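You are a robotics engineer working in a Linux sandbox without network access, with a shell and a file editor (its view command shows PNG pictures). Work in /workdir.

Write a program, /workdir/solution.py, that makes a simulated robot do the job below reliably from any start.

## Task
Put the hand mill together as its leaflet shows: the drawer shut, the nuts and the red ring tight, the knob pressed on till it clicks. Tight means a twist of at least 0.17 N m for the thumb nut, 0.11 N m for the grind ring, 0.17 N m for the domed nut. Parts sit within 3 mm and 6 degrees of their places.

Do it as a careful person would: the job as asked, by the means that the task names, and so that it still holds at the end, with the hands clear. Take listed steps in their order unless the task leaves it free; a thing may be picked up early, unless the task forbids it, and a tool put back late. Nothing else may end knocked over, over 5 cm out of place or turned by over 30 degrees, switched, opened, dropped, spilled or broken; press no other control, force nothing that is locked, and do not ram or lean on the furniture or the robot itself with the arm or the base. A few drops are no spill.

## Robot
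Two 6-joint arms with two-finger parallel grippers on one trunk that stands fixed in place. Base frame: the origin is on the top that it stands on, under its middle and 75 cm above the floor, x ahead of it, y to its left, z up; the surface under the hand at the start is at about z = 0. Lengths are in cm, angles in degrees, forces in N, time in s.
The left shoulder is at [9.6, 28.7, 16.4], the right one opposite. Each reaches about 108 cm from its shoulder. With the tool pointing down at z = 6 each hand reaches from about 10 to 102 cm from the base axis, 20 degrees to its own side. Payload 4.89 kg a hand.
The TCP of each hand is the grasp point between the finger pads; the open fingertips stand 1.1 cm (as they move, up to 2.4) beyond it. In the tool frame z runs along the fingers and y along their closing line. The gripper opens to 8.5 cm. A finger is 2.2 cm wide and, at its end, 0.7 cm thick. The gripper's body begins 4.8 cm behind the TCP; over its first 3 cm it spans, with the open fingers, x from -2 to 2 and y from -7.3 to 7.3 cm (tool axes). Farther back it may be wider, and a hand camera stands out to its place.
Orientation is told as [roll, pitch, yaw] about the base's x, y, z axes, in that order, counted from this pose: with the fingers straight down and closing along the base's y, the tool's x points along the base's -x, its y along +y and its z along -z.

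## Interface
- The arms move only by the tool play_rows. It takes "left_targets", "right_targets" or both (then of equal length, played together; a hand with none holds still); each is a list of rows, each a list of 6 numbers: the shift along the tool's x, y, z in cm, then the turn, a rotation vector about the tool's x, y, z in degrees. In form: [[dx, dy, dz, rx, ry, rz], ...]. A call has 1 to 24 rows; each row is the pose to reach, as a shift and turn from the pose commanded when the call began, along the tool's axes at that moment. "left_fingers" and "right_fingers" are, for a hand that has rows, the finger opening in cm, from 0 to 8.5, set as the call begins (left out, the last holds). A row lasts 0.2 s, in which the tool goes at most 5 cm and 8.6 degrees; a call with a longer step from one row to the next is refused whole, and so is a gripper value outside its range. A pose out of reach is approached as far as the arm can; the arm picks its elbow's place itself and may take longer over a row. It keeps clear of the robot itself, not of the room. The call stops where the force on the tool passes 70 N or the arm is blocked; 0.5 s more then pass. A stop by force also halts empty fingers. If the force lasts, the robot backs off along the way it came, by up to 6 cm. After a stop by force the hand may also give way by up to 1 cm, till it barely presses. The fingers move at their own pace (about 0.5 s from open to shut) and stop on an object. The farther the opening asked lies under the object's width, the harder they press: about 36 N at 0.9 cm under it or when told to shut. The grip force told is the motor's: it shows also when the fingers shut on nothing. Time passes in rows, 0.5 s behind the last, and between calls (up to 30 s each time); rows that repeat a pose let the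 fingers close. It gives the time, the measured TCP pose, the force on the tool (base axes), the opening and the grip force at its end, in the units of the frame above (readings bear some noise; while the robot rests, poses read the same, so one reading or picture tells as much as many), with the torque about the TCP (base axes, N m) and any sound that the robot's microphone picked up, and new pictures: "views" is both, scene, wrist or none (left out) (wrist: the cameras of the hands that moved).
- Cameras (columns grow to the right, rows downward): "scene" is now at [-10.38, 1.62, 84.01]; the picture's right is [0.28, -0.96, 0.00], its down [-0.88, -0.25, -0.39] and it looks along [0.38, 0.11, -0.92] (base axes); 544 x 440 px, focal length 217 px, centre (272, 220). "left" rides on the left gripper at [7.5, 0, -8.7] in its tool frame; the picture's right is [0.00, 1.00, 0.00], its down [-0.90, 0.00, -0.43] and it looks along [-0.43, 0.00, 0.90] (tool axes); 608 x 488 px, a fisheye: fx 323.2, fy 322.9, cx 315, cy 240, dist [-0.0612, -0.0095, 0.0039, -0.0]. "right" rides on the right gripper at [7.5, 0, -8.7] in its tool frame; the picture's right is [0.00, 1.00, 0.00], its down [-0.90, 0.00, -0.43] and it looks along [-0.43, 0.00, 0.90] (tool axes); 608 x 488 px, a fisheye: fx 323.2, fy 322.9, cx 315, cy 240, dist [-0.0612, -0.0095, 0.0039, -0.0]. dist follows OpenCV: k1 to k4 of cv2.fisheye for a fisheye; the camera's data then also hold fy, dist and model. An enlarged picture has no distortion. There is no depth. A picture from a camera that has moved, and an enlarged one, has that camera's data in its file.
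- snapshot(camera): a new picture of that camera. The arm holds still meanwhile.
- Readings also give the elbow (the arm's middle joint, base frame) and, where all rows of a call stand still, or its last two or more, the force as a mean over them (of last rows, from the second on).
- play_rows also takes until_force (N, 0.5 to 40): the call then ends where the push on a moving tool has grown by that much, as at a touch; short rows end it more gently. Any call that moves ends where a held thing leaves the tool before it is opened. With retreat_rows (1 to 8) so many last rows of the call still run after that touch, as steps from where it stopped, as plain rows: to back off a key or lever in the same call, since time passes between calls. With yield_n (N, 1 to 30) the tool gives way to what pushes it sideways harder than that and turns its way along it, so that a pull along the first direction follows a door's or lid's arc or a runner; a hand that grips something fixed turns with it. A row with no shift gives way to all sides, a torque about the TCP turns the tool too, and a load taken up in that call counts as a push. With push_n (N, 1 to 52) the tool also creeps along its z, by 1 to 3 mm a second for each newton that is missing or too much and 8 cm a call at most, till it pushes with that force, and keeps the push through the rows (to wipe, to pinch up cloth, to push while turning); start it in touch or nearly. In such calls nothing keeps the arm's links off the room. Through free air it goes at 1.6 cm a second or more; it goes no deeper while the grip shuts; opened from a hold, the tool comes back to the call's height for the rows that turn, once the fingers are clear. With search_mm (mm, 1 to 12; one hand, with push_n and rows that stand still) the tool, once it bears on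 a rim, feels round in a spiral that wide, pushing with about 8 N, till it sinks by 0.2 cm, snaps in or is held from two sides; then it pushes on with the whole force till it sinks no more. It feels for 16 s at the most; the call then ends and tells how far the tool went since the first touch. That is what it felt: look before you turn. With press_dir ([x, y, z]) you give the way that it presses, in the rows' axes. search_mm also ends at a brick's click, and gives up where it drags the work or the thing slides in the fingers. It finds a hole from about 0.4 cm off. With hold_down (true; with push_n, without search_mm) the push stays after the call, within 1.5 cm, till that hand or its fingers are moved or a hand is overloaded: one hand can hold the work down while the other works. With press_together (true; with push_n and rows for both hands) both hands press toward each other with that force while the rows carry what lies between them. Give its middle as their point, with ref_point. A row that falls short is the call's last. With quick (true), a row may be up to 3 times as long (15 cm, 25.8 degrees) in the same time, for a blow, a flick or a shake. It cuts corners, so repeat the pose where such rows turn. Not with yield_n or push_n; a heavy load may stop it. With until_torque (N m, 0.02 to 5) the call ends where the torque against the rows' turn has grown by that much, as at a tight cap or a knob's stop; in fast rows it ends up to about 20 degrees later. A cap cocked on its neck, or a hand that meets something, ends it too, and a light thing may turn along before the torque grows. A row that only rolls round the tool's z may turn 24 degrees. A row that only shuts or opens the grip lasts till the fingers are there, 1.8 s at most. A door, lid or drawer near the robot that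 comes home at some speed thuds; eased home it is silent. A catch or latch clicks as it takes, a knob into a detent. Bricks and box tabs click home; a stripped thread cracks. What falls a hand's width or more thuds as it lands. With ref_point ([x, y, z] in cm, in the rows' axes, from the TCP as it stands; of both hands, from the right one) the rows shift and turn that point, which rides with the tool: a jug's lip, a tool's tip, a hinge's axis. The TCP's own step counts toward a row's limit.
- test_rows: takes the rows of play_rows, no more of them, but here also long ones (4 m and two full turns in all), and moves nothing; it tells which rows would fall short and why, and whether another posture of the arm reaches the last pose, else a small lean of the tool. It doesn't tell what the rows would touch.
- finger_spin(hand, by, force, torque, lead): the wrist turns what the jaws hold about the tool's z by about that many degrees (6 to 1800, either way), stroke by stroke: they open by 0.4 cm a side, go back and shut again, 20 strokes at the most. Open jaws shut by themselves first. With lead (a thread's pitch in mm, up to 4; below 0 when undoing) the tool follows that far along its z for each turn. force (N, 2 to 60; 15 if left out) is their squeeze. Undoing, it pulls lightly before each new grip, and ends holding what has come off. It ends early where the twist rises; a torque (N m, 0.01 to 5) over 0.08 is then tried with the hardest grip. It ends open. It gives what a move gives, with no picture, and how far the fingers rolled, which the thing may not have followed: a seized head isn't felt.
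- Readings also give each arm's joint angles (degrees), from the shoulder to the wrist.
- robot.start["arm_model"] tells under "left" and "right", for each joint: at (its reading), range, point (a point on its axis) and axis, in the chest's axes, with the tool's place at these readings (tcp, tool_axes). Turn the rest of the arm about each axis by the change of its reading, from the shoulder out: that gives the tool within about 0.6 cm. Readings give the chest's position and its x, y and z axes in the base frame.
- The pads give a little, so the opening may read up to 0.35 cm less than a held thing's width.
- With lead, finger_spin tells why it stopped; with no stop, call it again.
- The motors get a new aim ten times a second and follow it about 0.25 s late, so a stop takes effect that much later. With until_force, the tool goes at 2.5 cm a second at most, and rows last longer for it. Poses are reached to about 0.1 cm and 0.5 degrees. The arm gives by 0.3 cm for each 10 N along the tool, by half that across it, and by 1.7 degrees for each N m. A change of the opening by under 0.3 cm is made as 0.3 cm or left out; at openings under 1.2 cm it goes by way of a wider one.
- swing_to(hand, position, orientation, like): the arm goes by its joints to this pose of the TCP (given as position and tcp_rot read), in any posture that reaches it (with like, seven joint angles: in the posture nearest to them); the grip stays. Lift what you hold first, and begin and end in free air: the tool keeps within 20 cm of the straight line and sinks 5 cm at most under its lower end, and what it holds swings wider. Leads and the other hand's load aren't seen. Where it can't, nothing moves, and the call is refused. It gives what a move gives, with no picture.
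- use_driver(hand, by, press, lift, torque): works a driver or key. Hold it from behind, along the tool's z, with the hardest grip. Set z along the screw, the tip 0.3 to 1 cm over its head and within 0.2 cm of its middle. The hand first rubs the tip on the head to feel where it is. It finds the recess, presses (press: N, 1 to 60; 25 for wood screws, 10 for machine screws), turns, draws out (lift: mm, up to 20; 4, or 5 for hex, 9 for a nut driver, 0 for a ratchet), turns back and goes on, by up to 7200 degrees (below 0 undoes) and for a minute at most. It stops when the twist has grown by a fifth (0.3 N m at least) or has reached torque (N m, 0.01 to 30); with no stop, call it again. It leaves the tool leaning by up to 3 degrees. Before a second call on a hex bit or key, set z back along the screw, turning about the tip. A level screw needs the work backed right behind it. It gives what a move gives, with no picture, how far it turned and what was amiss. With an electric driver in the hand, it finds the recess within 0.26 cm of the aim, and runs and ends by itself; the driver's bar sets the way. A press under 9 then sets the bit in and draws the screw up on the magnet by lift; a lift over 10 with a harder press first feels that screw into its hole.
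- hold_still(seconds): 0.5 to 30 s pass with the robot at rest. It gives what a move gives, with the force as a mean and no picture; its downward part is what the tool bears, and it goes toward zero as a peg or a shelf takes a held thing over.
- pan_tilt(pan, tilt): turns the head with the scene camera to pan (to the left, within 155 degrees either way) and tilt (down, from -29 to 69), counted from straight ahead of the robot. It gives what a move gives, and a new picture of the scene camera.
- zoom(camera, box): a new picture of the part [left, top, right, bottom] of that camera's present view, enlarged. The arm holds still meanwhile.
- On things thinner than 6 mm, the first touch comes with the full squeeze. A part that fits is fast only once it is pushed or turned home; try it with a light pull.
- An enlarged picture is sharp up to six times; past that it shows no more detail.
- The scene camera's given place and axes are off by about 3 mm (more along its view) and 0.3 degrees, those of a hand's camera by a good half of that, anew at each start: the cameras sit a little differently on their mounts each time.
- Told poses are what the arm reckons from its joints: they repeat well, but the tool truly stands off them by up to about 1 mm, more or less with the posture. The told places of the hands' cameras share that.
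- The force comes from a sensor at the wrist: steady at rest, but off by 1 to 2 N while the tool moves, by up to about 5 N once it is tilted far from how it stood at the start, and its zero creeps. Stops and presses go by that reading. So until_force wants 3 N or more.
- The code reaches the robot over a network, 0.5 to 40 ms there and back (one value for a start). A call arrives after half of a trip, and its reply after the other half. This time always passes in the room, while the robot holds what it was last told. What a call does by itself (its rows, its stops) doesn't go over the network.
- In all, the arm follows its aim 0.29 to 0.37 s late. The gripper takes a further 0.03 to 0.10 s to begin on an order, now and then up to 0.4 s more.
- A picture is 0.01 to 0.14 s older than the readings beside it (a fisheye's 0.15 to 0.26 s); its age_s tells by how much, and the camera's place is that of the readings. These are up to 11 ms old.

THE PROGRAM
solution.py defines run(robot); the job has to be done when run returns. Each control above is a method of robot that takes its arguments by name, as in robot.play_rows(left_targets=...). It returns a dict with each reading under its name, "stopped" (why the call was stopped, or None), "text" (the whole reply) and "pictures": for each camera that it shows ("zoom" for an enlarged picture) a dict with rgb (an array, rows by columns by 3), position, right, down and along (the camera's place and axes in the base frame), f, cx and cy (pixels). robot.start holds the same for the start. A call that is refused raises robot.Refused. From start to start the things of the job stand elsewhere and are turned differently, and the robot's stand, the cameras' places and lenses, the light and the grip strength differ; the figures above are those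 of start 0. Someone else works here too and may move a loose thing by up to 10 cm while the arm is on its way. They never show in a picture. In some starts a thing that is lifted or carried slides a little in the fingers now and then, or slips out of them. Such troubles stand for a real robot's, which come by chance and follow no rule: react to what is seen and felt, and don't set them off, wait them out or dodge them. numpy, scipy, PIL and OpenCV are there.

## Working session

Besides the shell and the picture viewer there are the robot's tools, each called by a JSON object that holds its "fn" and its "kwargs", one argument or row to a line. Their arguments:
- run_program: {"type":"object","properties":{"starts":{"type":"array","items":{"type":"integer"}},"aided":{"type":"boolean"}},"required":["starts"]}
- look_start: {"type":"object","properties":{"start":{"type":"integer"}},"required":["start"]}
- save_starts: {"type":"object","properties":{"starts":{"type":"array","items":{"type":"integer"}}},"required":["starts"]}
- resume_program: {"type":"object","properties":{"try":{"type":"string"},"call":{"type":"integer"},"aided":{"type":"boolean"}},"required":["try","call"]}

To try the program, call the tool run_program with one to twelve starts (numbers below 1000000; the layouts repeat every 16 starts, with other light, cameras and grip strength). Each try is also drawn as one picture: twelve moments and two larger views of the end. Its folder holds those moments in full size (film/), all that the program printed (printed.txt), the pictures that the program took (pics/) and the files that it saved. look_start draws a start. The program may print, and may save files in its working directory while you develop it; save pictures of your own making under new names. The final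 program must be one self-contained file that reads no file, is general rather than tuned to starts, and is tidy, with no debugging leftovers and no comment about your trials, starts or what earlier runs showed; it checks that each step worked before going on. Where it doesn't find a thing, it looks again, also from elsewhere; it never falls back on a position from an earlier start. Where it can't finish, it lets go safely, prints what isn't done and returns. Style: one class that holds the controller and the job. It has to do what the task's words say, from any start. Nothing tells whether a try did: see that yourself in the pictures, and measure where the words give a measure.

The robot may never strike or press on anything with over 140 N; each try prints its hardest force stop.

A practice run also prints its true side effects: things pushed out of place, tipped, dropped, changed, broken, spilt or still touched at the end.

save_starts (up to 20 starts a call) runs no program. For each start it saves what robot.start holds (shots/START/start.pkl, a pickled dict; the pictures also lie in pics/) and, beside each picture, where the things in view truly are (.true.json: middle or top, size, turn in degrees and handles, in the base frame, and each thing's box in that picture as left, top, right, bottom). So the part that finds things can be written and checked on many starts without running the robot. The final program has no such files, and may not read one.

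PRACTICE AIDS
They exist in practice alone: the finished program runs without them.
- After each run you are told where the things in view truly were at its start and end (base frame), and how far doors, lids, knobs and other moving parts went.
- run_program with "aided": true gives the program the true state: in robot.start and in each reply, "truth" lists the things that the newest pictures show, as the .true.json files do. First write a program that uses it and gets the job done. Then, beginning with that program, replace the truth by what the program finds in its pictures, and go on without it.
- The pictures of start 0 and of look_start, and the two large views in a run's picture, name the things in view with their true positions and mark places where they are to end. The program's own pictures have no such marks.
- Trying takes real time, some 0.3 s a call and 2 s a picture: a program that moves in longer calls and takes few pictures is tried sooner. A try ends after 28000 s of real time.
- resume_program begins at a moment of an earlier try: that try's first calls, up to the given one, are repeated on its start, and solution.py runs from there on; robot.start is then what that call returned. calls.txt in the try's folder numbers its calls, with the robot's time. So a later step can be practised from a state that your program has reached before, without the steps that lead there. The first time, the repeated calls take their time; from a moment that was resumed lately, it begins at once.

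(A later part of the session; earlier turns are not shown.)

```bash
cd /workdir; cat src/40_grip.py src/50_mount.py
```

```text
    # ---------------------------------------------------------------- taking hold
    def station(self, hand, poses, width, opening, obstacles, limit):
        """The best of these tool poses to come straight down to, and its cost, if that is under the limit."""
        joints = joints_for(hand, poses)
        costs = np.nan_to_num(strain(joints) + np.abs(joints[:, 5] - self.joints(hand)[5]) / 900, nan=np.inf)
        order = [k for k in np.argsort(costs) if costs[k] < limit]
        shut = frame((0, 0, fingertip(width) - fingertip(opening)))
        best, other = None, self.parked(OTHER[hand])[1]
        for k, room in zip(order, self.room(hand, joints_for(hand, poses[order] @ shut), opening, obstacles, None, other)):
            if room > 0.11 and costs[k] < limit:
                above = [shifted(poses[k], up * Z) for up in (0.6, 1.3, 2.2, 3.5, 5, 6.5, 8, 10, 12.5)]
                room = self.room(hand, joints_for(hand, above), opening, obstacles, None, other).min()
                cost = costs[k] + 4 * max(0.45 - room, 0)
                if room > 0.11 and cost < limit:
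                    best, limit = poses[k], cost
        return best, np.inf if best is None else limit

    def plan(self, thing, goals, steepest=180, hands=HANDS, worst=MAKESHIFT):
        """A grip that serves both to take the thing and to set it down at one of the goals, or None."""
        starts, options = thing.pose @ likenesses(thing.kind), []
        for grip in grips_of(thing.kind):
            if abs(grip.lean) <= steepest and grip.cost < worst:
                ends = [(poses @ grip.pose) for poses in (starts, goals)]
                ends = [poses[(poses[:, 2, 2] < -0.45)] for poses in ends]
                ends = [poses[(placed(poses, gripper_balls(round(grip.width, 1))[::3]) @ [0, 0, 1, -1]).min(1) > 0.1]
                        for poses in ends]
                if all(len(poses) for poses in ends):
                    options.append((grip.cost + sum(angle(poses[:, :3, 2], -Z).min() for poses in ends) / 70, grip, ends))
        obstacles = self.obstacles(), self.obstacles([thing.name])
        best, lowest = None, np.inf
        for least, grip, ends in sorted(options, key=lambda option: option[0]):
            for hand, play in itertools.product(hands, (1.5, 0.7)):
                cost, found = least + (play < 1) * 0.7 + max(thing.pose[1, 3] * MIRROR[hand][1], 0) / 80, {}
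                openings = min(grip.width + play, 8.5), min(grip.width + 0.7, 8.5)
                for end in (0, 1) if len(starts) < len(goals) else (1, 0):
                    if cost < lowest:
                        found[end], more = self.station(hand, ends[end], grip.width, openings[end], obstacles[end], lowest - cost)
                        cost += more
                if cost < lowest:
                    best, lowest = Record(hand=hand, grip=grip, take=found[0], put=found[1], opening=openings[0]), cost
            if least > lowest - 0.4:
                break
        return best

    def take(self, thing, plan):
        """Picks the thing up after a last look at it."""
        hand, grip = plan.hand, plan.grip
        self.park(OTHER[hand])
        self.travel(hand, shifted(plan.take, 6.5 * Z), plan.opening)
        view = self.picture(hand, carry(thing.pose, thing.form.corners))
        give = (0.3, 0.3, 0.02, 0.1, 0.1, 0 if thing.kind in BANDS else 2)
        pose, share = self.fit(thing.form, thing.pose, [view], give, (0.3, 0.15, 0.08, 0.06), self.screens(thing.name))
        self.trace("last look", thing, [view], pose, share)
        goal, thing.pose = pose @ inverse(thing.pose) @ plan.take, pose
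        trouble = "is not where it was"
        if share > 0.25:
            self.glide(hand, shifted(goal, (min(thing.form.size, 2.0) + 1.0) * Z), 2.0)
            trouble = "was met too early"
            if not (self.glide(hand, goal, 0.4, until_force=9) and gap(self.tool(hand), goal)[0] > 0.25):
                self.set_fingers(hand, 0)
                trouble = "was missed" if abs(self.opening(hand) - grip.width + 0.05) > min(0.35, grip.width / 2) else None
        if trouble:
            self.forget(thing)
            raise RuntimeError(f"the {thing.name} {trouble}")
        thing.grip, thing.pinch, thing.width, thing.home = inverse(grip.pose), grip.point, grip.width, self.aim[hand]
        thing.grip[:3, 3] += (carry(inverse(self.tool(hand)) @ goal, carry(thing.grip, grip.point))
                              - carry(thing.grip, grip.point)) * [1, 0, 1]
        self.load[hand], thing.fitted = thing, False
        if self.nudge(hand, 1.5 * Z, 0.5) or self.nudge(hand, 5 * Z, 1.5):
            raise RuntimeError(f"the {thing.name} did not come up")
        self.check_hold(hand)

    def holds(self, hand):
        return self.load[hand] is not None and self.opening(hand) > self.load[hand].width / 2

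    def check_hold(self, hand):
        """Looks how the thing sits in the fingers."""
        thing = self.load[hand]
        view = self.picture(hand, carry(self.tool(hand) @ thing.grip, thing.form.corners))
        give = (0.2, 0.02, 0.05, 0.1, 0.3 if thing.form.size < 2 else 2, 0 if thing.kind in BANDS else 0.5)
        if thing.kind == "case":
            give = (0.2, 0.2, 0.2, 3, 3, 3)
        pose, share = self.fit(thing.form, view.tool @ thing.grip, [view], give, (0.3, 0.2, 0.1, 0.06, 0.05),
                               axes=view.tool[:3, :3], about=thing.pinch)
        self.trace("in hand", thing, [view], pose, share, view.tool @ thing.grip, view.tool)
        if share < 0.2 or not self.holds(hand):
            raise RuntimeError(f"the {thing.name} has slipped")
        thing.grip = inverse(view.tool) @ pose

    def let_go(self, hand, play=0.7):
        thing = self.load[hand]
        thing.pose, thing.grip, self.load[hand] = self.tool(hand) @ thing.grip, None, None
        self.set_fingers(hand, self.opening(hand) + play)

    def set_down(self, hand, pose):
        """Brings the tool to the pose, lets its load touch the table, lets go and draws back."""
        self.travel(hand, shifted(pose, 1.5 * Z))
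        self.glide(hand, shifted(pose, -0.5 * Z), 0.2, until_force=4)
        self.let_go(hand)
        self.nudge(hand, 6 * Z, 1.5)

    # ---------------------------------------------------------------- setting parts aside
    def standing(self, without):
        """The ground plan of the mast and of all else that stands on the table, as points."""
        points = np.vstack([self.obstacles(without).data, MAST[0, :3] + 6 * heading(np.arange(0, 360, 15))])
        return np.unique((points[points[:, 2] < 15] * [1, 1, 0] / 0.7).round(), axis=0) * 0.7

    def work_places(self, step):
        """Points of the table within easy reach, clear of the arms' shoulders."""
        places = grid_round((self.foot() - 18, self.things["board"].pose[1, 3] + 18), (18, 32), step)
        return places[(np.linalg.norm(places[:, None, :2] - BASES[:, :2], axis=-1).min(1) > 30) & (places[:, 0] > 15)]

    def plan_aside(self, thing):
        """A plan that sets a part upright on a free, handy place, or else on its side as a step toward that."""
        places, tilted = self.work_places(2.0), tilt_of(thing.pose) > 5
        free = np.minimum(cKDTree(self.standing([thing.name])).query(places)[0], bay_gaps(self.bay, places).min(0))
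        costs = (np.linalg.norm(places - thing.pose[:3, 3], axis=1) / 12 + np.abs(places[:, 0] - 35) / 8
                 - 2 * np.minimum(free - thing.form.size, 4))
        places = thinned(places[np.argsort(costs)[:25 if tilted else 12]], 5)[0]

        def goals(tilt, places=places, yaws=range(0, 360, 20)):
            return np.array([resting(thing.kind, tilt * Y, yaw, place) @ frame(turn=spin * Z)
                             for place in places for yaw in yaws for spin in (0, 180)[:1 + (tilt > 0)]])

        def righting(thing):
            return self.plan(thing, goals(0), worst=np.inf) or tilted and self.plan(thing, goals(20))
        if (plan := righting(thing)) or thing.kind not in BANDS or tilt_of(thing.pose) < 70:
            return plan
        for place, yaw in itertools.product(places, range(0, 360, 45)):
            sides = goals(90, [place], [yaw])
            if (plan := self.plan(thing, sides)) and righting(new_thing(thing.name, sides[0])):
                return plan
        return tilt_of(thing.pose) > 115 and self.plan(thing, goals(180))

    def shift(self, thing, plan):
        """Carries a thing to another place on the table, and sees how it has come to stand."""
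        self.say("shift", thing.name, plan.hand, plan.grip.lean, show(plan.take), show(plan.put))
        self.take(thing, plan)
        self.set_down(plan.hand, plan.put @ inverse(plan.grip.pose) @ inverse(thing.grip))
        if thing.name == "case":
            self.find_mill(plan.hand, self.aim[plan.hand], carry(thing.pose, DECK * Z))
        else:
            self.forget(thing)
            self.find(thing.name, [thing.pose])

    def ready(self, name, planner):
        """The part, and the planner's plan for it. A part that lies tilted or awkwardly is first set aside."""
        for _ in range(4):
            thing = self.located(name)
            if plan := planner(thing):
                return thing, plan
            plan = None if name == "spindle" else self.plan_aside(thing)
            if plan is None:
                self.forget(thing)
                raise RuntimeError(f"there is no way to take the {name}")
            self.shift(thing, plan)
        raise RuntimeError(f"there is no way to bring the {name} to the mill")

    # ---------------------------------------------------------------- bringing parts to the mill
    def seats(self, name):
        """The poses, in the case's axes, in which the part may come to rest on the mill."""
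        x, height, above, _ = PLACES[name]
        yaw = self.crank_yaw if name in ("crank", "knob") else 0
        return frame(turn=yaw * Z) @ frame((x, 0, height + above)) @ likenesses(kind_of(name))

    def plan_seat(self, thing, hands=HANDS):
        """A plan to take the part to its place on the mill, or None. Only the spindle is taken however it lies."""
        if tilt_of(thing.pose) > 5 and thing.name != "spindle":
            return None
        steepest = 0 if thing.kind in (*THREADS, "knob") else 180
        goals = self.things["case"].pose @ self.seats(thing.name)
        return self.plan(thing, goals, steepest, hands) or self.plan(thing, goals)

    def find_mill(self, hand, near, key):
        """Looks at the mill from about this tool pose, so that the key point shows, and corrects the mill's pose."""
        case, load = self.things["case"], self.load[hand]
        marks = np.vstack([key + 0.7 * heading(np.arange(0, 360, 45)),
                           carry(case.pose, [(x, y, DECK) for x in (-6.4, 0, 6.4) for y in (-6.4, 0, 6.4)]),
                           carry(case.pose, [(x, 0, POST_TIP) for x in (-POST, POST)])])
        obstacles, other, best, lowest = self.obstacles(), self.body(OTHER[hand]), None, np.inf
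        for up, back in itertools.product((0, 3, 6, 10, 15), (0, 3, 6, 9, -3, -6, -9)):
            pose = shifted(near, up * Z - back * unit(near[:3, 0] * [1, 1, 0]))
            view = Record(**{**vars(self.lens[hand]), "pose": pose @ HAND_CAMERA})
            view.balls = placed(pose, gripper_balls(round(self.opening(hand), 1))[:-8])
            seen = self.in_sight(view, marks, [(load.form, pose @ load.grip, 0.3)] if load else [])
            cost = 3 * (1 - seen[:8].mean()) + 2 * (1 - seen[8:].mean()) + (up + abs(back)) / 25
            if cost < lowest and self.room(hand, joints_for(hand, [pose]), self.opening(hand), obstacles,
                                           self.carried(hand), other)[0] > 0.8:
                best, lowest = pose, cost
        if best is None:
            raise RuntimeError(f"the {hand} hand has no place to see the mill from")
        self.travel(hand, best)
        view = self.picture(hand, marks)
        pose, share = self.fit(case.form, flat(case.pose), [view], (0.5, 0.5, 0.03, 0.03, 0.03, 2),
                               (0.9, 0.6, 0.35, 0.2, 0.12, 0.08, 0.06), self.screens("case"))
        self.trace("mill", case, [view], pose, share)
        if share < 0.25:
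            self.forget(case)
            raise RuntimeError("the mill is not where it was")
        self.move_case(pose)
        spindle = self.things.get("spindle")
        if spindle and spindle.fitted:
            pose, share = self.fit(spindle.form, spindle.pose, [view], (0.03, 0.03, 0.02, 1.5, 1.5, 0),
                                   (0.6, 0.4, 0.25, 0.15, 0.08, 0.06), self.screens("spindle"), about=0.5 * Z)
            self.trace("tip", spindle, [view], pose, share)
            if share > 0.3:
                spindle.pose = pose

    def find_crank(self, hand):
        """Looks which way the crank points."""
        crank, case = self.things["crank"], self.things["case"]
        view = self.picture(hand, carry(crank.pose, crank.form.corners))
        poses = [turned(crank.pose, yaw * Z, crank.pose[:3, 3]) for yaw in range(-20, 21)]
        pose = max(poses, key=lambda pose: self.agreement(crank.form, pose, [view], self.screens("crank"), 0.08)[0])
        pose, share = self.fit(crank.form, pose, [view], (0.05, 0.05, 0.05, 0.3, 0.5, 3), (0.3, 0.2, 0.1, 0.06), self.screens("crank"))
        self.trace("crank", crank, [view], pose, share)
        if share < 0.25:
            raise RuntimeError("the crank is not where it was")
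        crank.pose, self.crank_yaw = pose, wrap(yaw_of(pose) - yaw_of(case.pose))

    def lower(self, hand, goal):
        """Takes the held part down through the goal till it meets something. Returns how far it stays above it."""
        thing = self.load[hand]
        for force in (4, 5, 6):
            self.glide(hand, shifted(goal, -0.9 * Z) @ inverse(thing.grip), 0.2, until_force=force)
            self.call("hold_still", seconds=0.5)
            if not self.holds(hand):
                raise RuntimeError(f"the {thing.name} has slipped")
            left = (self.tool(hand) @ thing.grip)[2, 3] - goal[2, 3]
            self.brief(hand, f"lowered {thing.name} {left:.2f}")
            if left < 0.2:
                break
        return left

    def feel(self, hand):
        """Lets the held part feel round for its hole."""
        self.play(hand, [self.aim[hand]] * 2, push_n=8, search_mm=3, press_dir=[float(v) for v in -self.aim[hand][2, :3]])
        self.brief(hand, "felt")

    def bring(self, name, hands=HANDS):
        """Takes the part and lowers it onto its place on the mill. Returns the hand, which still holds it."""
        thing, plan = self.ready(name, functools.partial(self.plan_seat, hands=hands))
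        case, (_, _, above, entry) = self.things["case"], PLACES[name]
        hand, seat = plan.hand, inverse(case.pose) @ plan.put @ inverse(plan.grip.pose)
        self.say("plan", name, hand, "lean", plan.grip.lean, "cost", plan.grip.cost, show(plan.take), show(plan.put))
        self.take(thing, plan)
        for _ in range(3):
            top = shifted(case.pose @ seat, (entry - seat[2, 3]) * Z)
            self.find_mill(hand, shifted(top, 2 * Z) @ inverse(thing.grip), top[:3, 3])
            self.check_hold(hand)
            goal = case.pose @ seat
            if name == "knob":
                self.find_crank(hand)
                goal[:2, 3] = carry(self.things["crank"].pose, (CRANK_ARM, 0, 2))[:2]
            top = shifted(goal, (entry + 0.4 - seat[2, 3]) * Z)
            if entry == SPINDLE_TIP:
                top[:2, 3] = carry(self.things["spindle"].pose, 12.8 * Z)[:2]
            self.travel(hand, shifted(top, Z) @ inverse(thing.grip))
            self.glide(hand, top @ inverse(thing.grip), 0.5)
            left = self.lower(hand, goal)
            if left > 0.28:
                self.feel(hand)
                left = self.lower(hand, goal)
            if -(0.9 if name == "knob" else 0.3 if thing.kind in THREADS else 0.3 + above) < left < 0.28:
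                return hand
            self.back_out(hand)
        raise RuntimeError(f"the {name} does not go onto its place")

    def leave(self, hand, height):
        """Lets go of the part, which then sits at this height on the mill, and draws back."""
        thing = self.load[hand]
        self.let_go(hand)
        thing.pose, thing.fitted = flat(thing.pose, height), True
        self.back_out(hand)

    def put_on(self, name):
        self.leave(self.bring(name), PLACES[name][1])

    # ---------------------------------------------------------------- the drawer
    def pusher(self, y):
        """The pose in which the corner of the shut fingers stands at this y before the case, at the drawer's knob."""
        case = self.things["case"].pose
        return hand_pose(carry(case, (0, y, FLOOR + 1.8)), yaw_of(case) + 90, -20) @ frame((1.05, 0, -2.3))

    def pushing_hand(self):
        """A hand that has room to push the drawer shut, or None."""
        for hand in sorted(HANDS, key=self.is_parked):
            joints = joints_for(hand, [self.pusher(y) for y in (-14, -11, -8)])
            if self.room(hand, joints, 0, self.obstacles(["drawer"]), None, self.parked(OTHER[hand])[1]).min() > 0.3:
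                return hand
        return None

    def plan_drawer(self, drawer):
        """A plan to take the drawer and slide it into the case, or None."""
        case = self.things["case"].pose
        plan = self.plan(drawer, case @ frame((0, -5.2, FLOOR + 0.12))[None])
        if plan:
            joints = joints_for(plan.hand, [shifted(plan.put, -back * case[:3, 1]) for back in (3.4, 6.8)])
            if self.room(plan.hand, joints, 0.4, self.obstacles(["drawer"]), None, self.parked(OTHER[plan.hand])[1]).min() > 0.3:
                return plan
        return None

    def insert_drawer(self):
        """Carries the drawer by a side wall as far into the case as the fingers allow."""
        drawer, plan = self.ready("drawer", self.plan_drawer)
        hand, case = plan.hand, self.things["case"]
        self.say("plan drawer", hand, "lean", plan.grip.lean, show(plan.take), show(plan.put))

        def at(y, up=0):
            return case.pose @ frame((0, y, FLOOR + 0.12 + up)) @ inverse(drawer.grip)
        self.take(drawer, plan)
        for _ in range(3):
            self.find_mill(hand, at(-12, 8), carry(case.pose, (0, -6.4, DECK)))
            self.travel(hand, at(-12))
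            self.check_hold(hand)
            self.glide(hand, at(-12))
            for _ in range(4):
                self.glide(hand, at(-5.2), 0.3, until_force=4)
                self.brief(hand, "drawer in")
                if gap(self.tool(hand), at(-5.2))[0] < 0.4 and self.holds(hand):
                    self.let_go(hand, 1.2)
                    drawer.fitted = True
                    self.nudge(hand, 10 * Z, 2)
                    self.way_out[hand] = None
                    return
            self.back_out(hand)
        raise RuntimeError("the drawer does not go into the case")

    def drawer_gap(self, hand):
        """Looks how far the drawer stands out of its shut place."""
        drawer, case = self.things["drawer"], self.things["case"]
        self.find_mill(hand, shifted(self.pusher(-14), 6 * Z), carry(case.pose, (0, -6.4, 3)))
        poses = [case.pose @ DRAWER_SHUT @ frame(-out * Y) for out in np.arange(0, 6.5, 0.1)]
        view = self.picture(hand, carry(case.pose, [(x, y, z) for x in (-6, 6) for y in (-13, -5) for z in (0, 6)]))
        scores = [self.agreement(drawer.form, pose, [view], self.screens("drawer"), 0.05)[0] for pose in poses]
        self.trace("drawer gap", drawer, [view], poses[np.argmax(scores)], max(scores))
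        drawer.pose = poses[np.argmax(scores)]
        return np.argmax(scores) * 0.1

    def shut_drawer(self):
        """Pushes the drawer by its knob till it is seen to be shut."""
        hand = self.pushing_hand()
        if hand is None:
            raise RuntimeError("there is no room to push the drawer")
        self.park(OTHER[hand])
        for _ in range(3):
            out = self.drawer_gap(hand)
            if out < 0.15:
                return
            self.travel(hand, self.pusher(-8.5 - out), 0)
            self.glide(hand, self.pusher(-7.6), 0.3, until_force=8)
            self.glide(hand, self.pusher(-6.75), 0.1, until_force=8)
            self.brief(hand, "pushed")
            self.things["drawer"].pose = self.things["case"].pose @ DRAWER_SHUT
            self.back_out(hand)
        raise RuntimeError("the drawer does not shut")
```

```bash
cd /workdir; cat src/55_screw.py src/60_job.py
```

```text
    # ---------------------------------------------------------------- threads
    def roll(self, hand, degrees, step, fingers=None, wait=0, **options):
        """Turns the tool about its own axis, clockwise from above, after the fingers have had so many rows."""
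        start, count = self.aim[hand], int(abs(degrees) / step) + 1
        turns = [start @ frame(turn=degrees * (k + 1) / count * Z) for k in range(count)]
        return self.play(hand, [start] * wait + turns, fingers, **options)

    def twist(self, hand):
        return self.now[hand + "_ft_torque"][2]

    def sweep(self, hand, name, other):
        """The widest stroke that the hand can make on a threaded part, with the other arm's balls where they are:
        the yaw at which it begins and its span; or None."""
        kind, yaws = kind_of(name), np.arange(0, 360, 10)
        place = carry(self.things["case"].pose, (PLACES[name][0], 0, PLACES[name][1] + 0.5 + fingertip(BANDS[kind][1])))
        joints = joints_for(hand, [hand_pose(place, yaw) for yaw in yaws])
        free = self.room(hand, joints, BANDS[kind][1] + 0.8, self.obstacles([name, "crank"]), None, other) > 0.25
        for half in range(8, 2, -1):
            fits = np.all([np.roll(free, k) for k in range(-half, half + 1)], 0)
            if fits.any():
                return yaws[fits][np.abs(joints[fits, 5]).argmin()] + 10 * half, 20 * half
        return None

    def screw(self, hand, thing, start, span):
        """Runs a part that rests on its thread down to its seat, stroke by stroke, and tightens it."""
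        (pitch, tight), (_, seat, above, _) = THREADS[thing.kind], PLACES[thing.name]
        width, height, turned_by = BANDS[thing.kind][1], thing.pose[2, 3], 0
        expected = max(height - seat, 0) / pitch * 360
        first = hand_pose(thing.pose[:3, 3] + (0.5 + fingertip(width)) * Z, start)
        self.travel(hand, shifted(first, 2.5 * Z), width + 0.8)
        self.glide(hand, first, 0.8)
        while turned_by < expected + 900:
            top = self.aim[hand]
            stopped = self.roll(hand, span, 9 if turned_by + span > expected - 200 else 23, 0, 3, until_torque=0.08)
            if self.opening(hand) < width - 0.4:
                self.forget(thing)
                raise RuntimeError(f"the {thing.name} has left its thread")
            done = turn_of(inverse(top) @ self.aim[hand])[2]
            turned_by += done
            self.brief(hand, f"stroke {turned_by:.0f}")
            self.roll(hand, -done, 23, width + 0.8, 3 if stopped else 2)
            thing.pose[2, 3] = max(height - turned_by / 360 * pitch, seat)
            if stopped and (felt := self.tighten(hand, width, span, tight)):
                self.say("tight", thing.name, turned_by / 360, felt)
                if turned_by < expected - 540:
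                    self.undo(hand, thing, span, turned_by + 360)
                    raise RuntimeError(f"the {thing.name} has jammed on its thread")
                thing.pose[2, 3] = seat
                self.back_out(hand)
                return
            if height - thing.pose[2, 3] - (first[2, 3] - self.aim[hand][2, 3]) > 0.1:
                self.glide(hand, shifted(first, (thing.pose[2, 3] - height) * Z))
        thing.fitted, thing.pose[2, 3] = False, seat + above
        raise RuntimeError(f"the {thing.name} does not take its thread")

    def tighten(self, hand, width, span, tight):
        """Turns on in small steps till the twist is well over what counts as tight, then opens and turns back.
        Returns the greatest twist felt if that was enough."""
        top, zero, felt = self.aim[hand], self.twist(hand), [0.0]
        self.set_fingers(hand, 0)
        while 4 * len(felt) < min(span, 64) and max(felt) < tight + 0.07 and (len(felt) < 7 or max(felt) > 0.05):
            self.roll(hand, 4, 5)
            felt.append(self.twist(hand) - zero)
        self.say("felt", np.array(felt), zero)
        self.roll(hand, -turn_of(inverse(top) @ self.aim[hand])[2], 23, width + 0.8, 4)
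        return max(felt) if max(felt) > tight + 0.025 else None

    def undo(self, hand, thing, span, degrees):
        """Unscrews a part, which then lies loose on its thread."""
        for _ in range(int(degrees / span) + 1):
            self.roll(hand, span, 23, BANDS[thing.kind][1] + 0.8, 2)
            self.roll(hand, -span, 12, 0, 3)
        thing.fitted, thing.pose[2, 3] = False, sum(PLACES[thing.name][1:3])

    def start_thread(self, name, hands):
        """Sets the part on its thread unless it is there, and has one of these hands see where it sits."""
        case, (x, seat, above, entry) = self.things["case"], PLACES[name]
        if not (name in self.things and self.things[name].fitted):
            hand = self.bring(name, hands)
            self.leave(hand, seat + above)
            if hand in hands:
                return hand
        hand, thing = hands[0], self.things[name]
        self.park(OTHER[hand])
        start, span = self.sweep(hand, name, self.body(OTHER[hand]))
        self.find_mill(hand, hand_pose(carry(case.pose, (x, 0, entry + 5)), start - span / 2), carry(case.pose, (x, 0, entry)))
        thing.pose = case.pose @ frame((x, 0, thing.pose[2, 3]))
        return hand

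    def screwing_hands(self, name):
        return [hand for hand in HANDS if self.sweep(hand, name, self.parked(OTHER[hand])[1])]

    def fasten(self, name):
        """Puts a thumb nut or the ring on and screws it tight."""
        hands = self.screwing_hands(name)
        if not hands:
            raise RuntimeError(f"there is no room to turn the {name}")
        hand = self.start_thread(name, hands)
        self.screw(hand, self.things[name], *self.sweep(hand, name, self.parked(OTHER[hand])[1]))

    # ---------------------------------------------------------------- the crank, its nut and its knob
    def cages(self, crank_yaw):
        """The ways for one hand to keep the crank from turning, its fingers on both sides of the crank's end,
        while the other turns the domed nut; the roomiest first."""
        case, obstacles, ways = self.things["case"].pose, self.obstacles(["crank", "dome"]), []
        yaw = yaw_of(case) + crank_yaw
        end = carry(case, PLACES["crank"][1] * Z) + 7.6 * heading(yaw)
        for hand, lean in itertools.product(HANDS, (-60, 60, -45, -75, 75, 90, -90)):
            pose = hand_pose(end, yaw + 180 * (lean < 0), lean) @ frame((1.0 - fingertip(2.6)) * Z)
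            joints = joints_for(OTHER[hand], [pose, pose @ frame(-5 * Z)])
            if self.room(OTHER[hand], joints, 2.6, obstacles).min() > 0.8 and strain(joints).max() < 1.2:
                arm = np.vstack([placed(pose, gripper_balls(2.6)), arm_at(OTHER[hand], joints[0])[1]])
                if stroke := self.sweep(hand, "dome", arm):
                    cost = strain(joints[0]) + (160 - stroke[1]) / 60 + abs(abs(lean) - 60) / 60
                    ways.append(Record(hand=hand, pose=pose, stroke=stroke, cost=cost))
        return sorted(ways, key=lambda way: way.cost)

    def choose_crank_yaw(self):
        """Picks a direction for the crank in which it can be held; over a corner of the case if possible,
        so that the push on the knob does not tip the mill. Returns whether there is one."""
        options = [(way.cost + abs(yaw) / 180 + 1.5 * (yaw % 90 == 0), yaw)
                   for yaw in range(-135, 181, 45) for way in self.cages(yaw)[:1]]
        self.crank_yaw = min(options, default=(0, 0))[1]
        return bool(options)

    def square_spindle(self):
        """Turns the spindle's square to suit the crank, by shutting the fingers on it."""
        case = self.things["case"]
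        for hand in sorted(HANDS, key=self.is_parked):
            place = carry(case.pose, (PLACES["spindle"][1] + 11.05 + fingertip(0.7)) * Z)
            poses = np.array([hand_pose(place, yaw_of(case.pose) + self.crank_yaw + yaw) for yaw in range(0, 360, 90)])
            pose, _ = self.station(hand, poses, 0.7, 2.0, self.obstacles(["collar"]), np.inf)
            if pose is not None:
                self.park(OTHER[hand])
                pose = inverse(case.pose) @ pose
                self.find_mill(hand, shifted(case.pose @ pose, 5 * Z), carry(case.pose, SPINDLE_TIP * Z))
                self.travel(hand, shifted(case.pose @ pose, 3 * Z), 2.0)
                self.glide(hand, case.pose @ pose, 1.0)
                for turn in (0, 25, -25):
                    self.roll(hand, turn, 8, 0, 3)
                    self.roll(hand, -turn, 8)
                    flats = self.opening(hand) < 0.8
                    self.brief(hand, "square")
                    self.set_fingers(hand, 2.0)
                    if flats:
                        self.back_out(hand)
                        return
        raise RuntimeError("the spindle's square cannot be set")

    def fit_crank(self):
        self.choose_crank_yaw()
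        self.say("crank yaw", self.crank_yaw)
        self.square_spindle()
        self.put_on("crank")

    def fasten_dome(self):
        """Screws the domed nut tight while the other hand keeps the crank from turning."""
        ways = self.cages(self.crank_yaw)
        if not ways:
            raise RuntimeError("there is no room to hold the crank")
        hand = self.start_thread("dome", [ways[0].hand])
        holder, dome = OTHER[hand], self.things["dome"]
        for way in self.cages(self.crank_yaw):
            if way.hand == hand:
                self.travel(hand, hand_pose(dome.pose[:3, 3] + 6 * Z, way.stroke[0] - way.stroke[1] / 2))
                if self.travel(holder, way.pose @ frame(-5 * Z), 2.6, needed=False):
                    if self.glide(holder, way.pose, 1.0, until_force=8):
                        raise RuntimeError("the fingers met the crank")
                    self.screw(hand, dome, *way.stroke)
                    self.back_out(holder)
                    self.park(holder)
                    return
        raise RuntimeError("the other hand does not get to the crank")

    def press_knob(self):
        """Sets the knob on the crank's pin and presses till it clicks."""
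        hand = self.bring("knob")
        self.heard, zero = "", self.force(hand)[2]
        for _ in range(25):
            self.nudge(hand, -0.12 * Z)
            self.brief(hand, "press")
            if self.heard or self.force(hand)[2] - zero > 32:
                break
        if not any(sound in self.heard for sound in ("snap", "click")):
            raise RuntimeError("the knob does not click")
        knob = self.load[hand]
        self.nudge(hand, (PLACES["knob"][1] - 0.5 - (self.tool(hand) @ knob.grip)[2, 3]) * Z, 0.2)
        self.leave(hand, PLACES["knob"][1])

    def turn_crank(self):
        """Turns the crank by its knob to lie along the bridge, as the leaflet draws it."""
        case, crank, knob = (self.things[name] for name in ("case", "crank", "knob"))
        width, obstacles = BANDS["knob"][1] + 0.35, self.obstacles(["crank", "knob"])

        def arc(side):
            count = int(abs(self.crank_yaw) / 6) + 2
            return [hand_pose(carry(case.pose, CRANK_ARM * heading(yaw) + (18.2 + fingertip(width)) * Z), yaw_of(case.pose) + yaw + side)
                    for yaw in np.linspace(self.crank_yaw, -np.sign(self.crank_yaw) * 1.3, count)]
        for hand, side in itertools.product(sorted(HANDS, key=self.is_parked), (0, 180)):
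            joints = joints_for(hand, arc(side))
            if self.room(hand, joints, width, obstacles, None, self.parked(OTHER[hand])[1]).min() > 0.5 and np.ptp(joints[:, 5]) < 200:
                self.park(OTHER[hand])
                self.travel(hand, shifted(arc(side)[0], 3.5 * Z), width + 1.2)
                self.glide(hand, arc(side)[0], 0.8, until_force=8)
                self.set_fingers(hand, width)
                self.play(hand, [*arc(side), arc(side)[-1]])
                self.set_fingers(hand, width + 1.2)
                self.nudge(hand, 5 * Z, 1.5)
                for thing in (crank, knob):
                    thing.pose = turned(thing.pose, -self.crank_yaw * Z, case.pose[:3, 3])
                self.crank_yaw, self.way_out[hand] = 0, None
                return

    # ---------------------------------------------------------------- a place for the mill
    def blockers(self, poses):
        """For each loose part: whether it is in the way of the case at these poses, or of the drawer's lane."""
        moved, blockers = np.abs(poses - self.things["case"].pose).max((1, 2)) > 0, {}
        for name in filter(self.things.__contains__, CLARITY):
            thing = self.things[name]
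            beside, before = bay_gaps(poses, carry(thing.pose, load_balls(thing.kind)[:, :3])).min(-1)
            blockers[name] = moved & (beside < 1.3) | (before < 1.0) & (name != "drawer")
        return blockers

    def case_spots(self):
        """Poses in which the case could be worked on, the handiest first; as a rule that is where it stands."""
        case = self.things["case"].pose
        poses = np.array([case, *(frame(place, (yaw_of(case) + yaw) * Z)
                                  for place in self.work_places(1.5) for yaw in range(0, 360, 15))])
        fixed = self.standing(["case", *CLARITY])
        beside, before = np.hstack([bay_gaps(part, fixed).min(-1) for part in np.array_split(poses, 50)])
        changes = np.linalg.norm((poses - case)[:, :2, [0, 3]], axis=1) @ (0.8, 1 / 30)
        costs = (np.linalg.norm(poses[:, :2, 3] - (36, 8), axis=1) / 6 + changes + sum(self.blockers(poses).values())
                 - np.minimum(beside, 4) / 4 - np.minimum(before, 3) / 4)
        costs[0], beside[0] = -np.inf, np.inf
        shoulders = np.linalg.norm(poses[:, None, :2, 3] - BASES[:, :2], axis=-1).min(1)
        costs[(beside < 1.3) | (before < 0.7) | (shoulders < 26)] = np.inf
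        while costs.min() < np.inf:
            best = costs.argmin()
            yield poses[best] if best else case
            costs[np.abs(poses - poses[best])[:, :2, [0, 3]].max(1) @ (8, 1) < 4.5] = np.inf

    def imagine(self, thing, plan):
        """Supposes that the plan, if there is one, has been carried out."""
        if plan:
            thing.pose = plan.put @ inverse(plan.grip.pose)
        return plan

    def hitches(self):
        """Goes through the job in thought, and names each step for which there would be no room."""
        if not (self.pushing_hand() and self.choose_crank_yaw()):
            yield from ("drawer", "dome")
        for name in filter(self.things.__contains__, ["drawer", *PLACES]):
            thing, planner = self.things[name], self.plan_drawer if name == "drawer" else self.plan_seat
            if not (planner(thing) or self.imagine(thing, self.plan_aside(thing)) and (tilt_of(thing.pose) > 5 or planner(thing))):
                yield name
            thing.pose = self.bay @ (DRAWER_SHUT if name == "drawer" else self.seats(name)[0])
            if thing.kind in THREADS and not self.screwing_hands(name):
                yield name

    def rehearse(self, pose, most):
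        """The moves that clear the way and bring the case to the pose, and how many hitches would remain."""
        real, self.things = self.things, {name: Record(**vars(thing)) for name, thing in self.things.items()}
        self.bay, case = pose, self.things["case"]
        moves = [(name, self.imagine(self.things[name], self.plan_aside(self.things[name])))
                 for name, blocks in self.blockers(pose[None]).items() if blocks[0]]
        if pose is not case.pose:
            moves.append(("case", self.imagine(case, self.plan(case, pose[None], 0))))
        hitches = list(itertools.islice(self.hitches(), most)) if all(plan for _, plan in moves) else [None] * most
        self.say("spot", show(pose), [(name, bool(plan)) for name, plan in moves], hitches[:3])
        self.things, self.bay = real, None
        return moves, len(hitches)

    def make_room(self):
        """Finds a place for the mill with room for every step, and moves what has to be moved for that."""
        self.located("drawer")
        best, fewest = None, 4
        for pose in itertools.islice(self.case_spots(), 14):
            moves, hitches = self.rehearse(pose, fewest)
            if hitches < fewest:
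                best, fewest = moves, hitches
            if not fewest:
                break
        if best is None:
            raise RuntimeError("there is no room to work on the mill")
        for name, plan in best:
            self.shift(self.things[name], plan)
        self.bay = self.things["case"].pose
        if best:
            self.search_table()

    def regain_mill(self):
        """Finds the mill again after it has been moved."""
        views, case = self.overview(15, 66), self.things["case"]
        mill = {name: self.things.pop(name) for name, thing in list(self.things.items()) if thing.fitted}
        poses = self.candidates("case", views, [self.last_seen.pop("case")], 14)
        self.things.update(mill)
        for pose in poses[:1]:
            self.move_case(frame(pose[:3, 3], (yaw_of(case.pose) + wrap(yaw_of(pose) - yaw_of(case.pose), 90)) * Z))

    # ---------------------------------------------------------------- the job
    def recover(self):
        """Backs both hands out of the work, and sets down what they still hold."""
        for hand in HANDS:
            thing, self.aim[hand] = self.load[hand], self.tool(hand)
            if thing:
                self.set_fingers(hand, 0)
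            if thing and not self.holds(hand):
                self.let_go(hand)
                self.forget(thing)
            elif not thing and self.way_out[hand] is not None:
                self.set_fingers(hand, self.opening(hand) + 0.8)
            self.back_out(hand)
        for hand, thing in self.load.items():
            if thing:
                self.set_down(hand, thing.home)
                self.forget(thing)
        if "case" in self.last_seen:
            self.regain_mill()

    def attempt(self, step, *arguments):
        """Does a step, recovering from what goes wrong and trying again. Returns the last trouble if it never works."""
        trouble = None
        for _ in range(5):
            try:
                if trouble:
                    self.recover()
                step(*arguments)
                return None
            except (RuntimeError, self.robot.Refused) as error:
                trouble = error
                print(f"trying again: {trouble}")
        return trouble

    def build(self):
        steps = [("find the workplace", self.find_workplace), ("find the parts", self.search_table),
                 ("make room", self.make_room), ("put the drawer in", self.insert_drawer), ("shut the drawer", self.shut_drawer),
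                 *((f"put the {name} in", self.put_on, name) for name in ("spindle", "cone", "burr", "hopper", "bridge")),
                 *((f"screw the {name} tight", self.fasten, name) for name in ("first nut", "second nut", "ring")),
                 *((f"put the {name} on", self.put_on, name) for name in ("spring", "collar")),
                 ("put the crank on", self.fit_crank), ("screw the domed nut tight", self.fasten_dome),
                 ("press the knob on", self.press_knob), ("set the crank along the bridge", self.turn_crank),
                 ("see that the drawer is shut", self.shut_drawer)]
        for number, (_, *step) in enumerate(steps):
            if self.skip(number, steps[number][0]): continue
            if trouble := self.attempt(*step):
                print(f"Stopped because {trouble}. Not done: {'; '.join(step[0] for step in steps[number:])}.")
                self.attempt(self.recover)
                break
        else:
            print("The hand mill is put together.")
        for hand in HANDS:
            self.attempt(self.park, hand)
```

```bash
cd /workdir; cat dev/tail.py dev/e8.py dev/build.sh dev/log.sh dev/mock.py dev/dbg.py dev/ed.py dev/two.sh dev/t18.py
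```

```text
# ======================= development only
import sys, os, pickle, json, time, traceback
sys.path.insert(0, "/workdir/dev")
np.set_printoptions(suppress=True, linewidth=200, precision=2)
KIND = {"mill case": "case", "grounds drawer": "drawer", "mill spindle": "spindle", "cone burr": "cone", "ring burr": "burr", "bean hopper": "hopper", "bearing bridge": "bridge", "mill spring": "spring", "mill crank": "crank", "thumb nut": "nut", "grind ring": "ring", "domed nut": "dome", "crank knob": "knob", "spring collar": "collar", "mill parts board": "board"}
def truth_pose(t):
    k = KIND[t["name"]]; yaw = t["yaw"]
    p = frame(turn=yaw * Z); p[:3, 3] = np.array(t["centre"]) - p[:3, :3] @ SHAPES[k].middle
    p[2, 3] = t["foot_top_z"][0]
    return p
def show(pose):
    return f"[{pose[0,3]:.2f} {pose[1,3]:.2f} {pose[2,3]:.2f} y{yaw_of(pose):.1f} t{angle(pose[:3,2],Z):.1f}]"
class Dev(MillBuilder):
    count = 0; shots = 0; t0 = time.time()
    def call(self, control, **a):
        r = MillBuilder.call(self, control, **a); self.count += 1
        if "truth" in r and r.get("pictures"): self.truth = r["truth"]
        if r["stopped"] and "as was asked" not in r["stopped"]: print("  STOP", self.count, control, r["stopped"][:200])
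        for l in r["text"].splitlines():
            if l.startswith("heard") or "out of reach" in l or "short" in l: print("  NOTE", self.count, l[:200])
        return r
    def say(self, *a): print(f"#{self.count} {self.now['time_s']:.0f}s/{time.time()-self.t0:.0f}", *a, flush=True)
    def brief(self, h, tag=""):
        r = self.now
        extra = [l for l in r["text"].split("\n") if not l.startswith(("left_", "right_", "chest", "head", "time_s")) and "joints allow" not in l]
        self.say(tag, r[h + "_position"], r[h + "_tcp_rot"], "F", r[h + "_ft_force"], "T", r[h + "_ft_torque"], "o", r[h + "_opening"], r[h + "_grasp_force"], *extra)
    def draw(self, view, items, tag):
        im = (255 * np.clip(view.rgb / 255 * 1.2, 0, 1) ** .8).astype(np.uint8)
        for form, pose, screens in items:
            P, _ = self.outline(form, pose, view, screens)
            for u, v in project(view, P) - .5: cv2.circle(im, (int(u * 16), int(v * 16)), 18, (0, 255, 0), -1, cv2.LINE_AA, 4)
        self.shots += 1; os.makedirs("dbg", exist_ok=True)
        cv2.imwrite(f"dbg/{self.shots:03d}_{self.count}_{tag.replace(' ', '_')}.jpg", im[:, :, ::-1])
    def trace(self, tag, thing, views, pose, share, before=None, axes=np.eye(4), form=None):
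        before = thing.pose if before is None else before
        self.say(tag, thing.name, show(pose), f"share {share:.2f} moved", (pose[:3, 3] - before[:3, 3]) @ axes[:3, :3], turn_of(pose @ inverse(before)) @ axes[:3, :3], self.nearest_truth(thing.kind, pose))
        for v in views: self.draw(v, [(form or thing.form, pose, self.screens(thing.name))], tag + " " + thing.name)
        self.keep(tag + " " + thing.name, views, name=thing.name, pose=pose, before=before, truth=getattr(self, "truth", None))
    def tell(self, *names, camera="scene"):
        self.call("snapshot", camera=camera)
        for t in self.truth:
            if KIND.get(t["name"]) in names: print("     truth", KIND[t["name"]], t["centre"], t["yaw"], t["tilt"], t["foot_top_z"])
    def seed(self, start):
        T = json.load(open(f"/workdir/dev/truth/{start % 16}.json")); walls = []
        for t in T:
            k = KIND.get(t["name"])
            if k:
                n = k if k != "nut" else "second nut" if "first nut" in self.things else "first nut"
                self.things[n] = new_thing(n, truth_pose(t))
            if t["name"] == "hand mill leaflet": self.things["leaflet"] = new_thing("leaflet", resting("leaflet", tilts_of("leaflet")[0], t["yaw"] + 90, (t["centre"][0] - 2.0, t["centre"][1], 0)))
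        self.fence()
    def keep(self, tag, views, **more):
        self.shots += 1; os.makedirs("dbg", exist_ok=True)
        if KEEP: pickle.dump(dict(tag=tag, views=[Record(**{**vars(v), "layers": {}}) for v in views], things={n: t.pose for n, t in self.things.items() if t.grip is None}, **more), open(f"dbg/{self.shots:03d}_{tag.replace(' ', '_')}.pkl", "wb"))
    def nearest_truth(self, kind, pose):
        c = carry(pose, SHAPES[kind].middle); T = [t for t in getattr(self, "truth", []) if KIND.get(t["name"]) == kind]
        if not T: return ""
        t = min(T, key=lambda t: np.linalg.norm(t["centre"] - c)); return f"| true err {np.array(t['centre']) - c} yaw {t['yaw']:.0f} tilt {t['tilt']}"
    def judge(self, name, views, guess, f):
        self.say("judge", name, len(views), views[0].camera[0], show(f.pose), f"score {f.score:.2f} lead {f.lead:.2f} colour {f.colour:.2f}", self.nearest_truth(kind_of(name), f.pose))
        for v in views[-2 if len(views) == 2 else -1:]: self.draw(v, [(SHAPES[kind_of(name)], f.pose, self.screens(name))], "judge " + name)
        self.keep("judge " + name, views, name=name, guess=guess, found=f, truth=getattr(self, "truth", None))
    first = 0; last = 99
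    def skip(self, number, what):
        if not self.first <= number <= self.last: return True
        self.save(str(number)); self.say("STEP", number, what)
    def save(self, tag):
        state = {k: v for k, v in self.__dict__.items() if k not in ("robot", "now", "truth", "first", "last", "t0")}; state["lens"] = {k: Record(**{**vars(v), "layers": {}}) for k, v in self.lens.items()}
        pickle.dump(state, open(f"state_{tag}.pkl", "wb"))
    def restore(self, path):
        self.__dict__.update(pickle.load(open("/workdir/runs/" + path, "rb")))
        for t in self.things.values(): t.form = SHAPES[t.kind]
        for h in HANDS: self.aim[h] = between(self.tool(h), self.aim[h], 1.0) if gap(self.tool(h), self.aim[h])[0] < .15 else self.tool(h)
def revive(robot, path):
    if "pictures" not in robot.start or len(robot.start["pictures"]) < 3: robot.start["pictures"] = {}
    if "left_position" not in robot.start: robot.start.update(robot.hold_still(seconds=0.5)); robot.start["pictures"] = {}
    b = Dev(robot); b.restore(path); return b
def which(robot):
    T = [t for t in robot.start["truth"] if t["name"] in KIND]
    for s in range(16):
        U = json.load(open(f"/workdir/dev/truth/{s}.json"))
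        if all(any(u["name"] == t["name"] and np.abs(np.subtract(u["centre"], t["centre"])).max() < .35 for u in U) for t in T): return s
KEEP = True
def logged(b):
    out, sys.stdout = sys.stdout, open("log.txt", "w")
    try: b.build()
    except Exception: traceback.print_exc(file=sys.stdout)
    b.say("END"); sys.stdout.close(); sys.stdout = out
    print("".join(l[:110].rstrip() + "\n" for l in open("log.txt") if l.startswith(("trying", "Stopped", "The hand", "Traceback")) or "Error" in l)[-900:])
def run(robot): logged(Dev(robot))
#!/bin/bash
# dev/build.sh exp.py : development build with the given run script
cd /workdir; cat src/[0-8]*.py dev/tail.py $1 > solution.py; python -c "import ast;ast.parse(open('solution.py').read())"
#!/bin/bash
# dev/log.sh RUN PATTERN_FROM N : compact log
f=$(ls -d /workdir/runs/$1*)/log.txt
grep -v "stroke\| press \| tip " $f | sed -E 's/ +/ /g; s/moved \[[^]]*\] \[[^]]*\] //; s/true err //; s/; the commanded pose.*//; s/play_rows stopped in //; s/\[ /[/g; s/ \]/]/g' | grep -A ${3:-40} -m1 -- "${2:-.}" | cut -c1-${4:-170}
"""kinematic stand-in for the robot, for planning tests"""
import pickle, numpy as np
from scipy.spatial.transform import Rotation
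class Mock:
    class Refused(Exception): pass
    def __init__(s, ns, start=0):
        s.ns = ns; s.start = pickle.load(open(f"/workdir/shots/{start % 16}/start.pkl", "rb")); s.now = dict(s.start); s.now.pop("pictures")
        s.pose = {h: ns["frame"](s.now[h + "_position"], Rotation.from_euler("xyz", s.now[h + "_tcp_rot"], degrees=True).as_matrix() * [-1, 1, -1]) for h in ("left", "right")}
        s.width = {h: 0 for h in s.pose}; s.log = []
    def put(s, h, P):
        s.pose[h] = P; j = s.ns["joints_for"](h, [P])[0]
        s.now[h + "_position"] = P[:3, 3].round(2); s.now[h + "_tcp_rot"] = Rotation.from_matrix(P[:3, :3] * [-1, 1, -1]).as_euler("xyz", degrees=True).round(2)
        if np.isfinite(j).all(): s.now[h + "_joint angles"] = np.insert(j, 2, 0)
        else: print("   MOCK: out of joint range", h, P[:3, 3])
    def reply(s, **k): return {**s.now, "stopped": None, "text": "", **k}
    def play_rows(s, **a):
        for h in s.pose:
            rows = a.get(h + "_targets")
            if rows:
                assert 1 <= len(rows) <= 24
                P0 = prev = s.pose[h]
                for r in rows:
                    P = P0 @ s.ns["frame"](r[:3], r[3:]); d, t = s.ns["gap"](prev, P)
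                    assert d <= 5 and (t <= 8.6 or t <= 24 and d < 1e-4), (d, t)
                    prev = P; s.log.append((h, P, s.now[h + "_opening"]))
                s.put(h, P); s.now["time_s"] += .5 + .2 * len(rows)
                if a.get(h + "_fingers") is not None: s.now[h + "_opening"] = max(a[h + "_fingers"], s.width[h])
        return s.reply()
    def hold_still(s, seconds): s.now["time_s"] += seconds + .5; return s.reply()
    def shot(s, camera):
        p = dict(s.start["pictures"][camera])
        if camera != "scene":
            P = s.pose[camera] @ s.ns["HAND_CAMERA"]; p.update(right=P[:3, 0], down=P[:3, 1], along=P[:3, 2], position=P[:3, 3])
        return p
    def snapshot(s, camera): return s.reply(pictures={camera: s.shot(camera)})
    def zoom(s, camera, box): return s.reply(pictures={"zoom": s.shot(camera)})
    def pan_tilt(s, pan, tilt): return s.snapshot("scene")
"""python dev/dbg.py run pattern... : contact sheet of the debug pictures"""
import sys,glob,cv2,os; sys.path.insert(0,'/workdir/dev')
from sheet import sheet
run=glob.glob('/workdir/runs/'+sys.argv[1]+'*')[0]
fs=sorted({f for p in sys.argv[2:] or [''] for f in glob.glob(f'{run}/dbg/*{p}*.jpg')})
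n=len(fs); cols=min(n,3 if n<7 else 4 if n<13 else 6)
sheet([cv2.imread(f)[:,:,::-1] for f in fs],[os.path.basename(f)[:-4] for f in fs],'/workdir/pics/a.png',cols=cols,w=min(480,1500//cols),ratio=1); print(n)
def sub(path, old, new, count=1):
    path='/workdir/'+path; s=open(path).read(); assert s.count(old)>=1,(path,old); open(path,'w').write(s.replace(old,new,count))
def cut(path, start, end, new):
    path='/workdir/'+path; s=open(path).read(); a=s.index(start); b=s.index(end,a) if end else len(s); open(path,'w').write(s[:a]+new+s[b:])
#!/bin/bash
export OMP_NUM_THREADS=1 OPENBLAS_NUM_THREADS=1; cd /workdir; f=$1; shift; python $f 0 "$@" > /tmp/o0 2>&1 & python $f 1 "$@" > /tmp/o1 2>&1; wait; cat /tmp/o0 /tmp/o1
exec("".join(open(f).read() for f in sorted(__import__('glob').glob('/workdir/src/[0-8]*.py')))+open('/workdir/dev/tail.py').read())
from mock import Mock
for s in [int(x) for x in sys.argv[2:]][int(sys.argv[1])::2] or range(int(sys.argv[1]),16,2):
    m=Mock(globals(),s); b=Dev(m); b.trace=lambda *a:None; t0=time.time()
    for h in HANDS: b.park(h)
    b.seed(s); b.say=lambda *a:print("   ",*a,flush=True); b.shift=lambda t,p:print("    shift",t.name,p.hand,show(p.put@inverse(p.grip.pose))); b.search_table=lambda:0
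    for t in json.load(open(f'/workdir/dev/truth/{s}.json')):
        k=KIND.get(t['name'])
        if k and t['tilt']>3 and k!='collar':
            n=min((x for x in b.things.values() if x.kind==k),key=lambda x:np.linalg.norm(x.pose[:3,3]-t['centre'])); n.pose=resting(k,t['tilt']*X,t['yaw']+180*(s==14),(*t['centre'][:2],t['foot_top_z'][0]))
    print(f"L{s} {show(b.things['case'].pose)}")
    try: b.make_room()
    except RuntimeError as e: print(e)
    print("    crank",b.crank_yaw,f"{time.time()-t0:.0f}s",flush=True)
```

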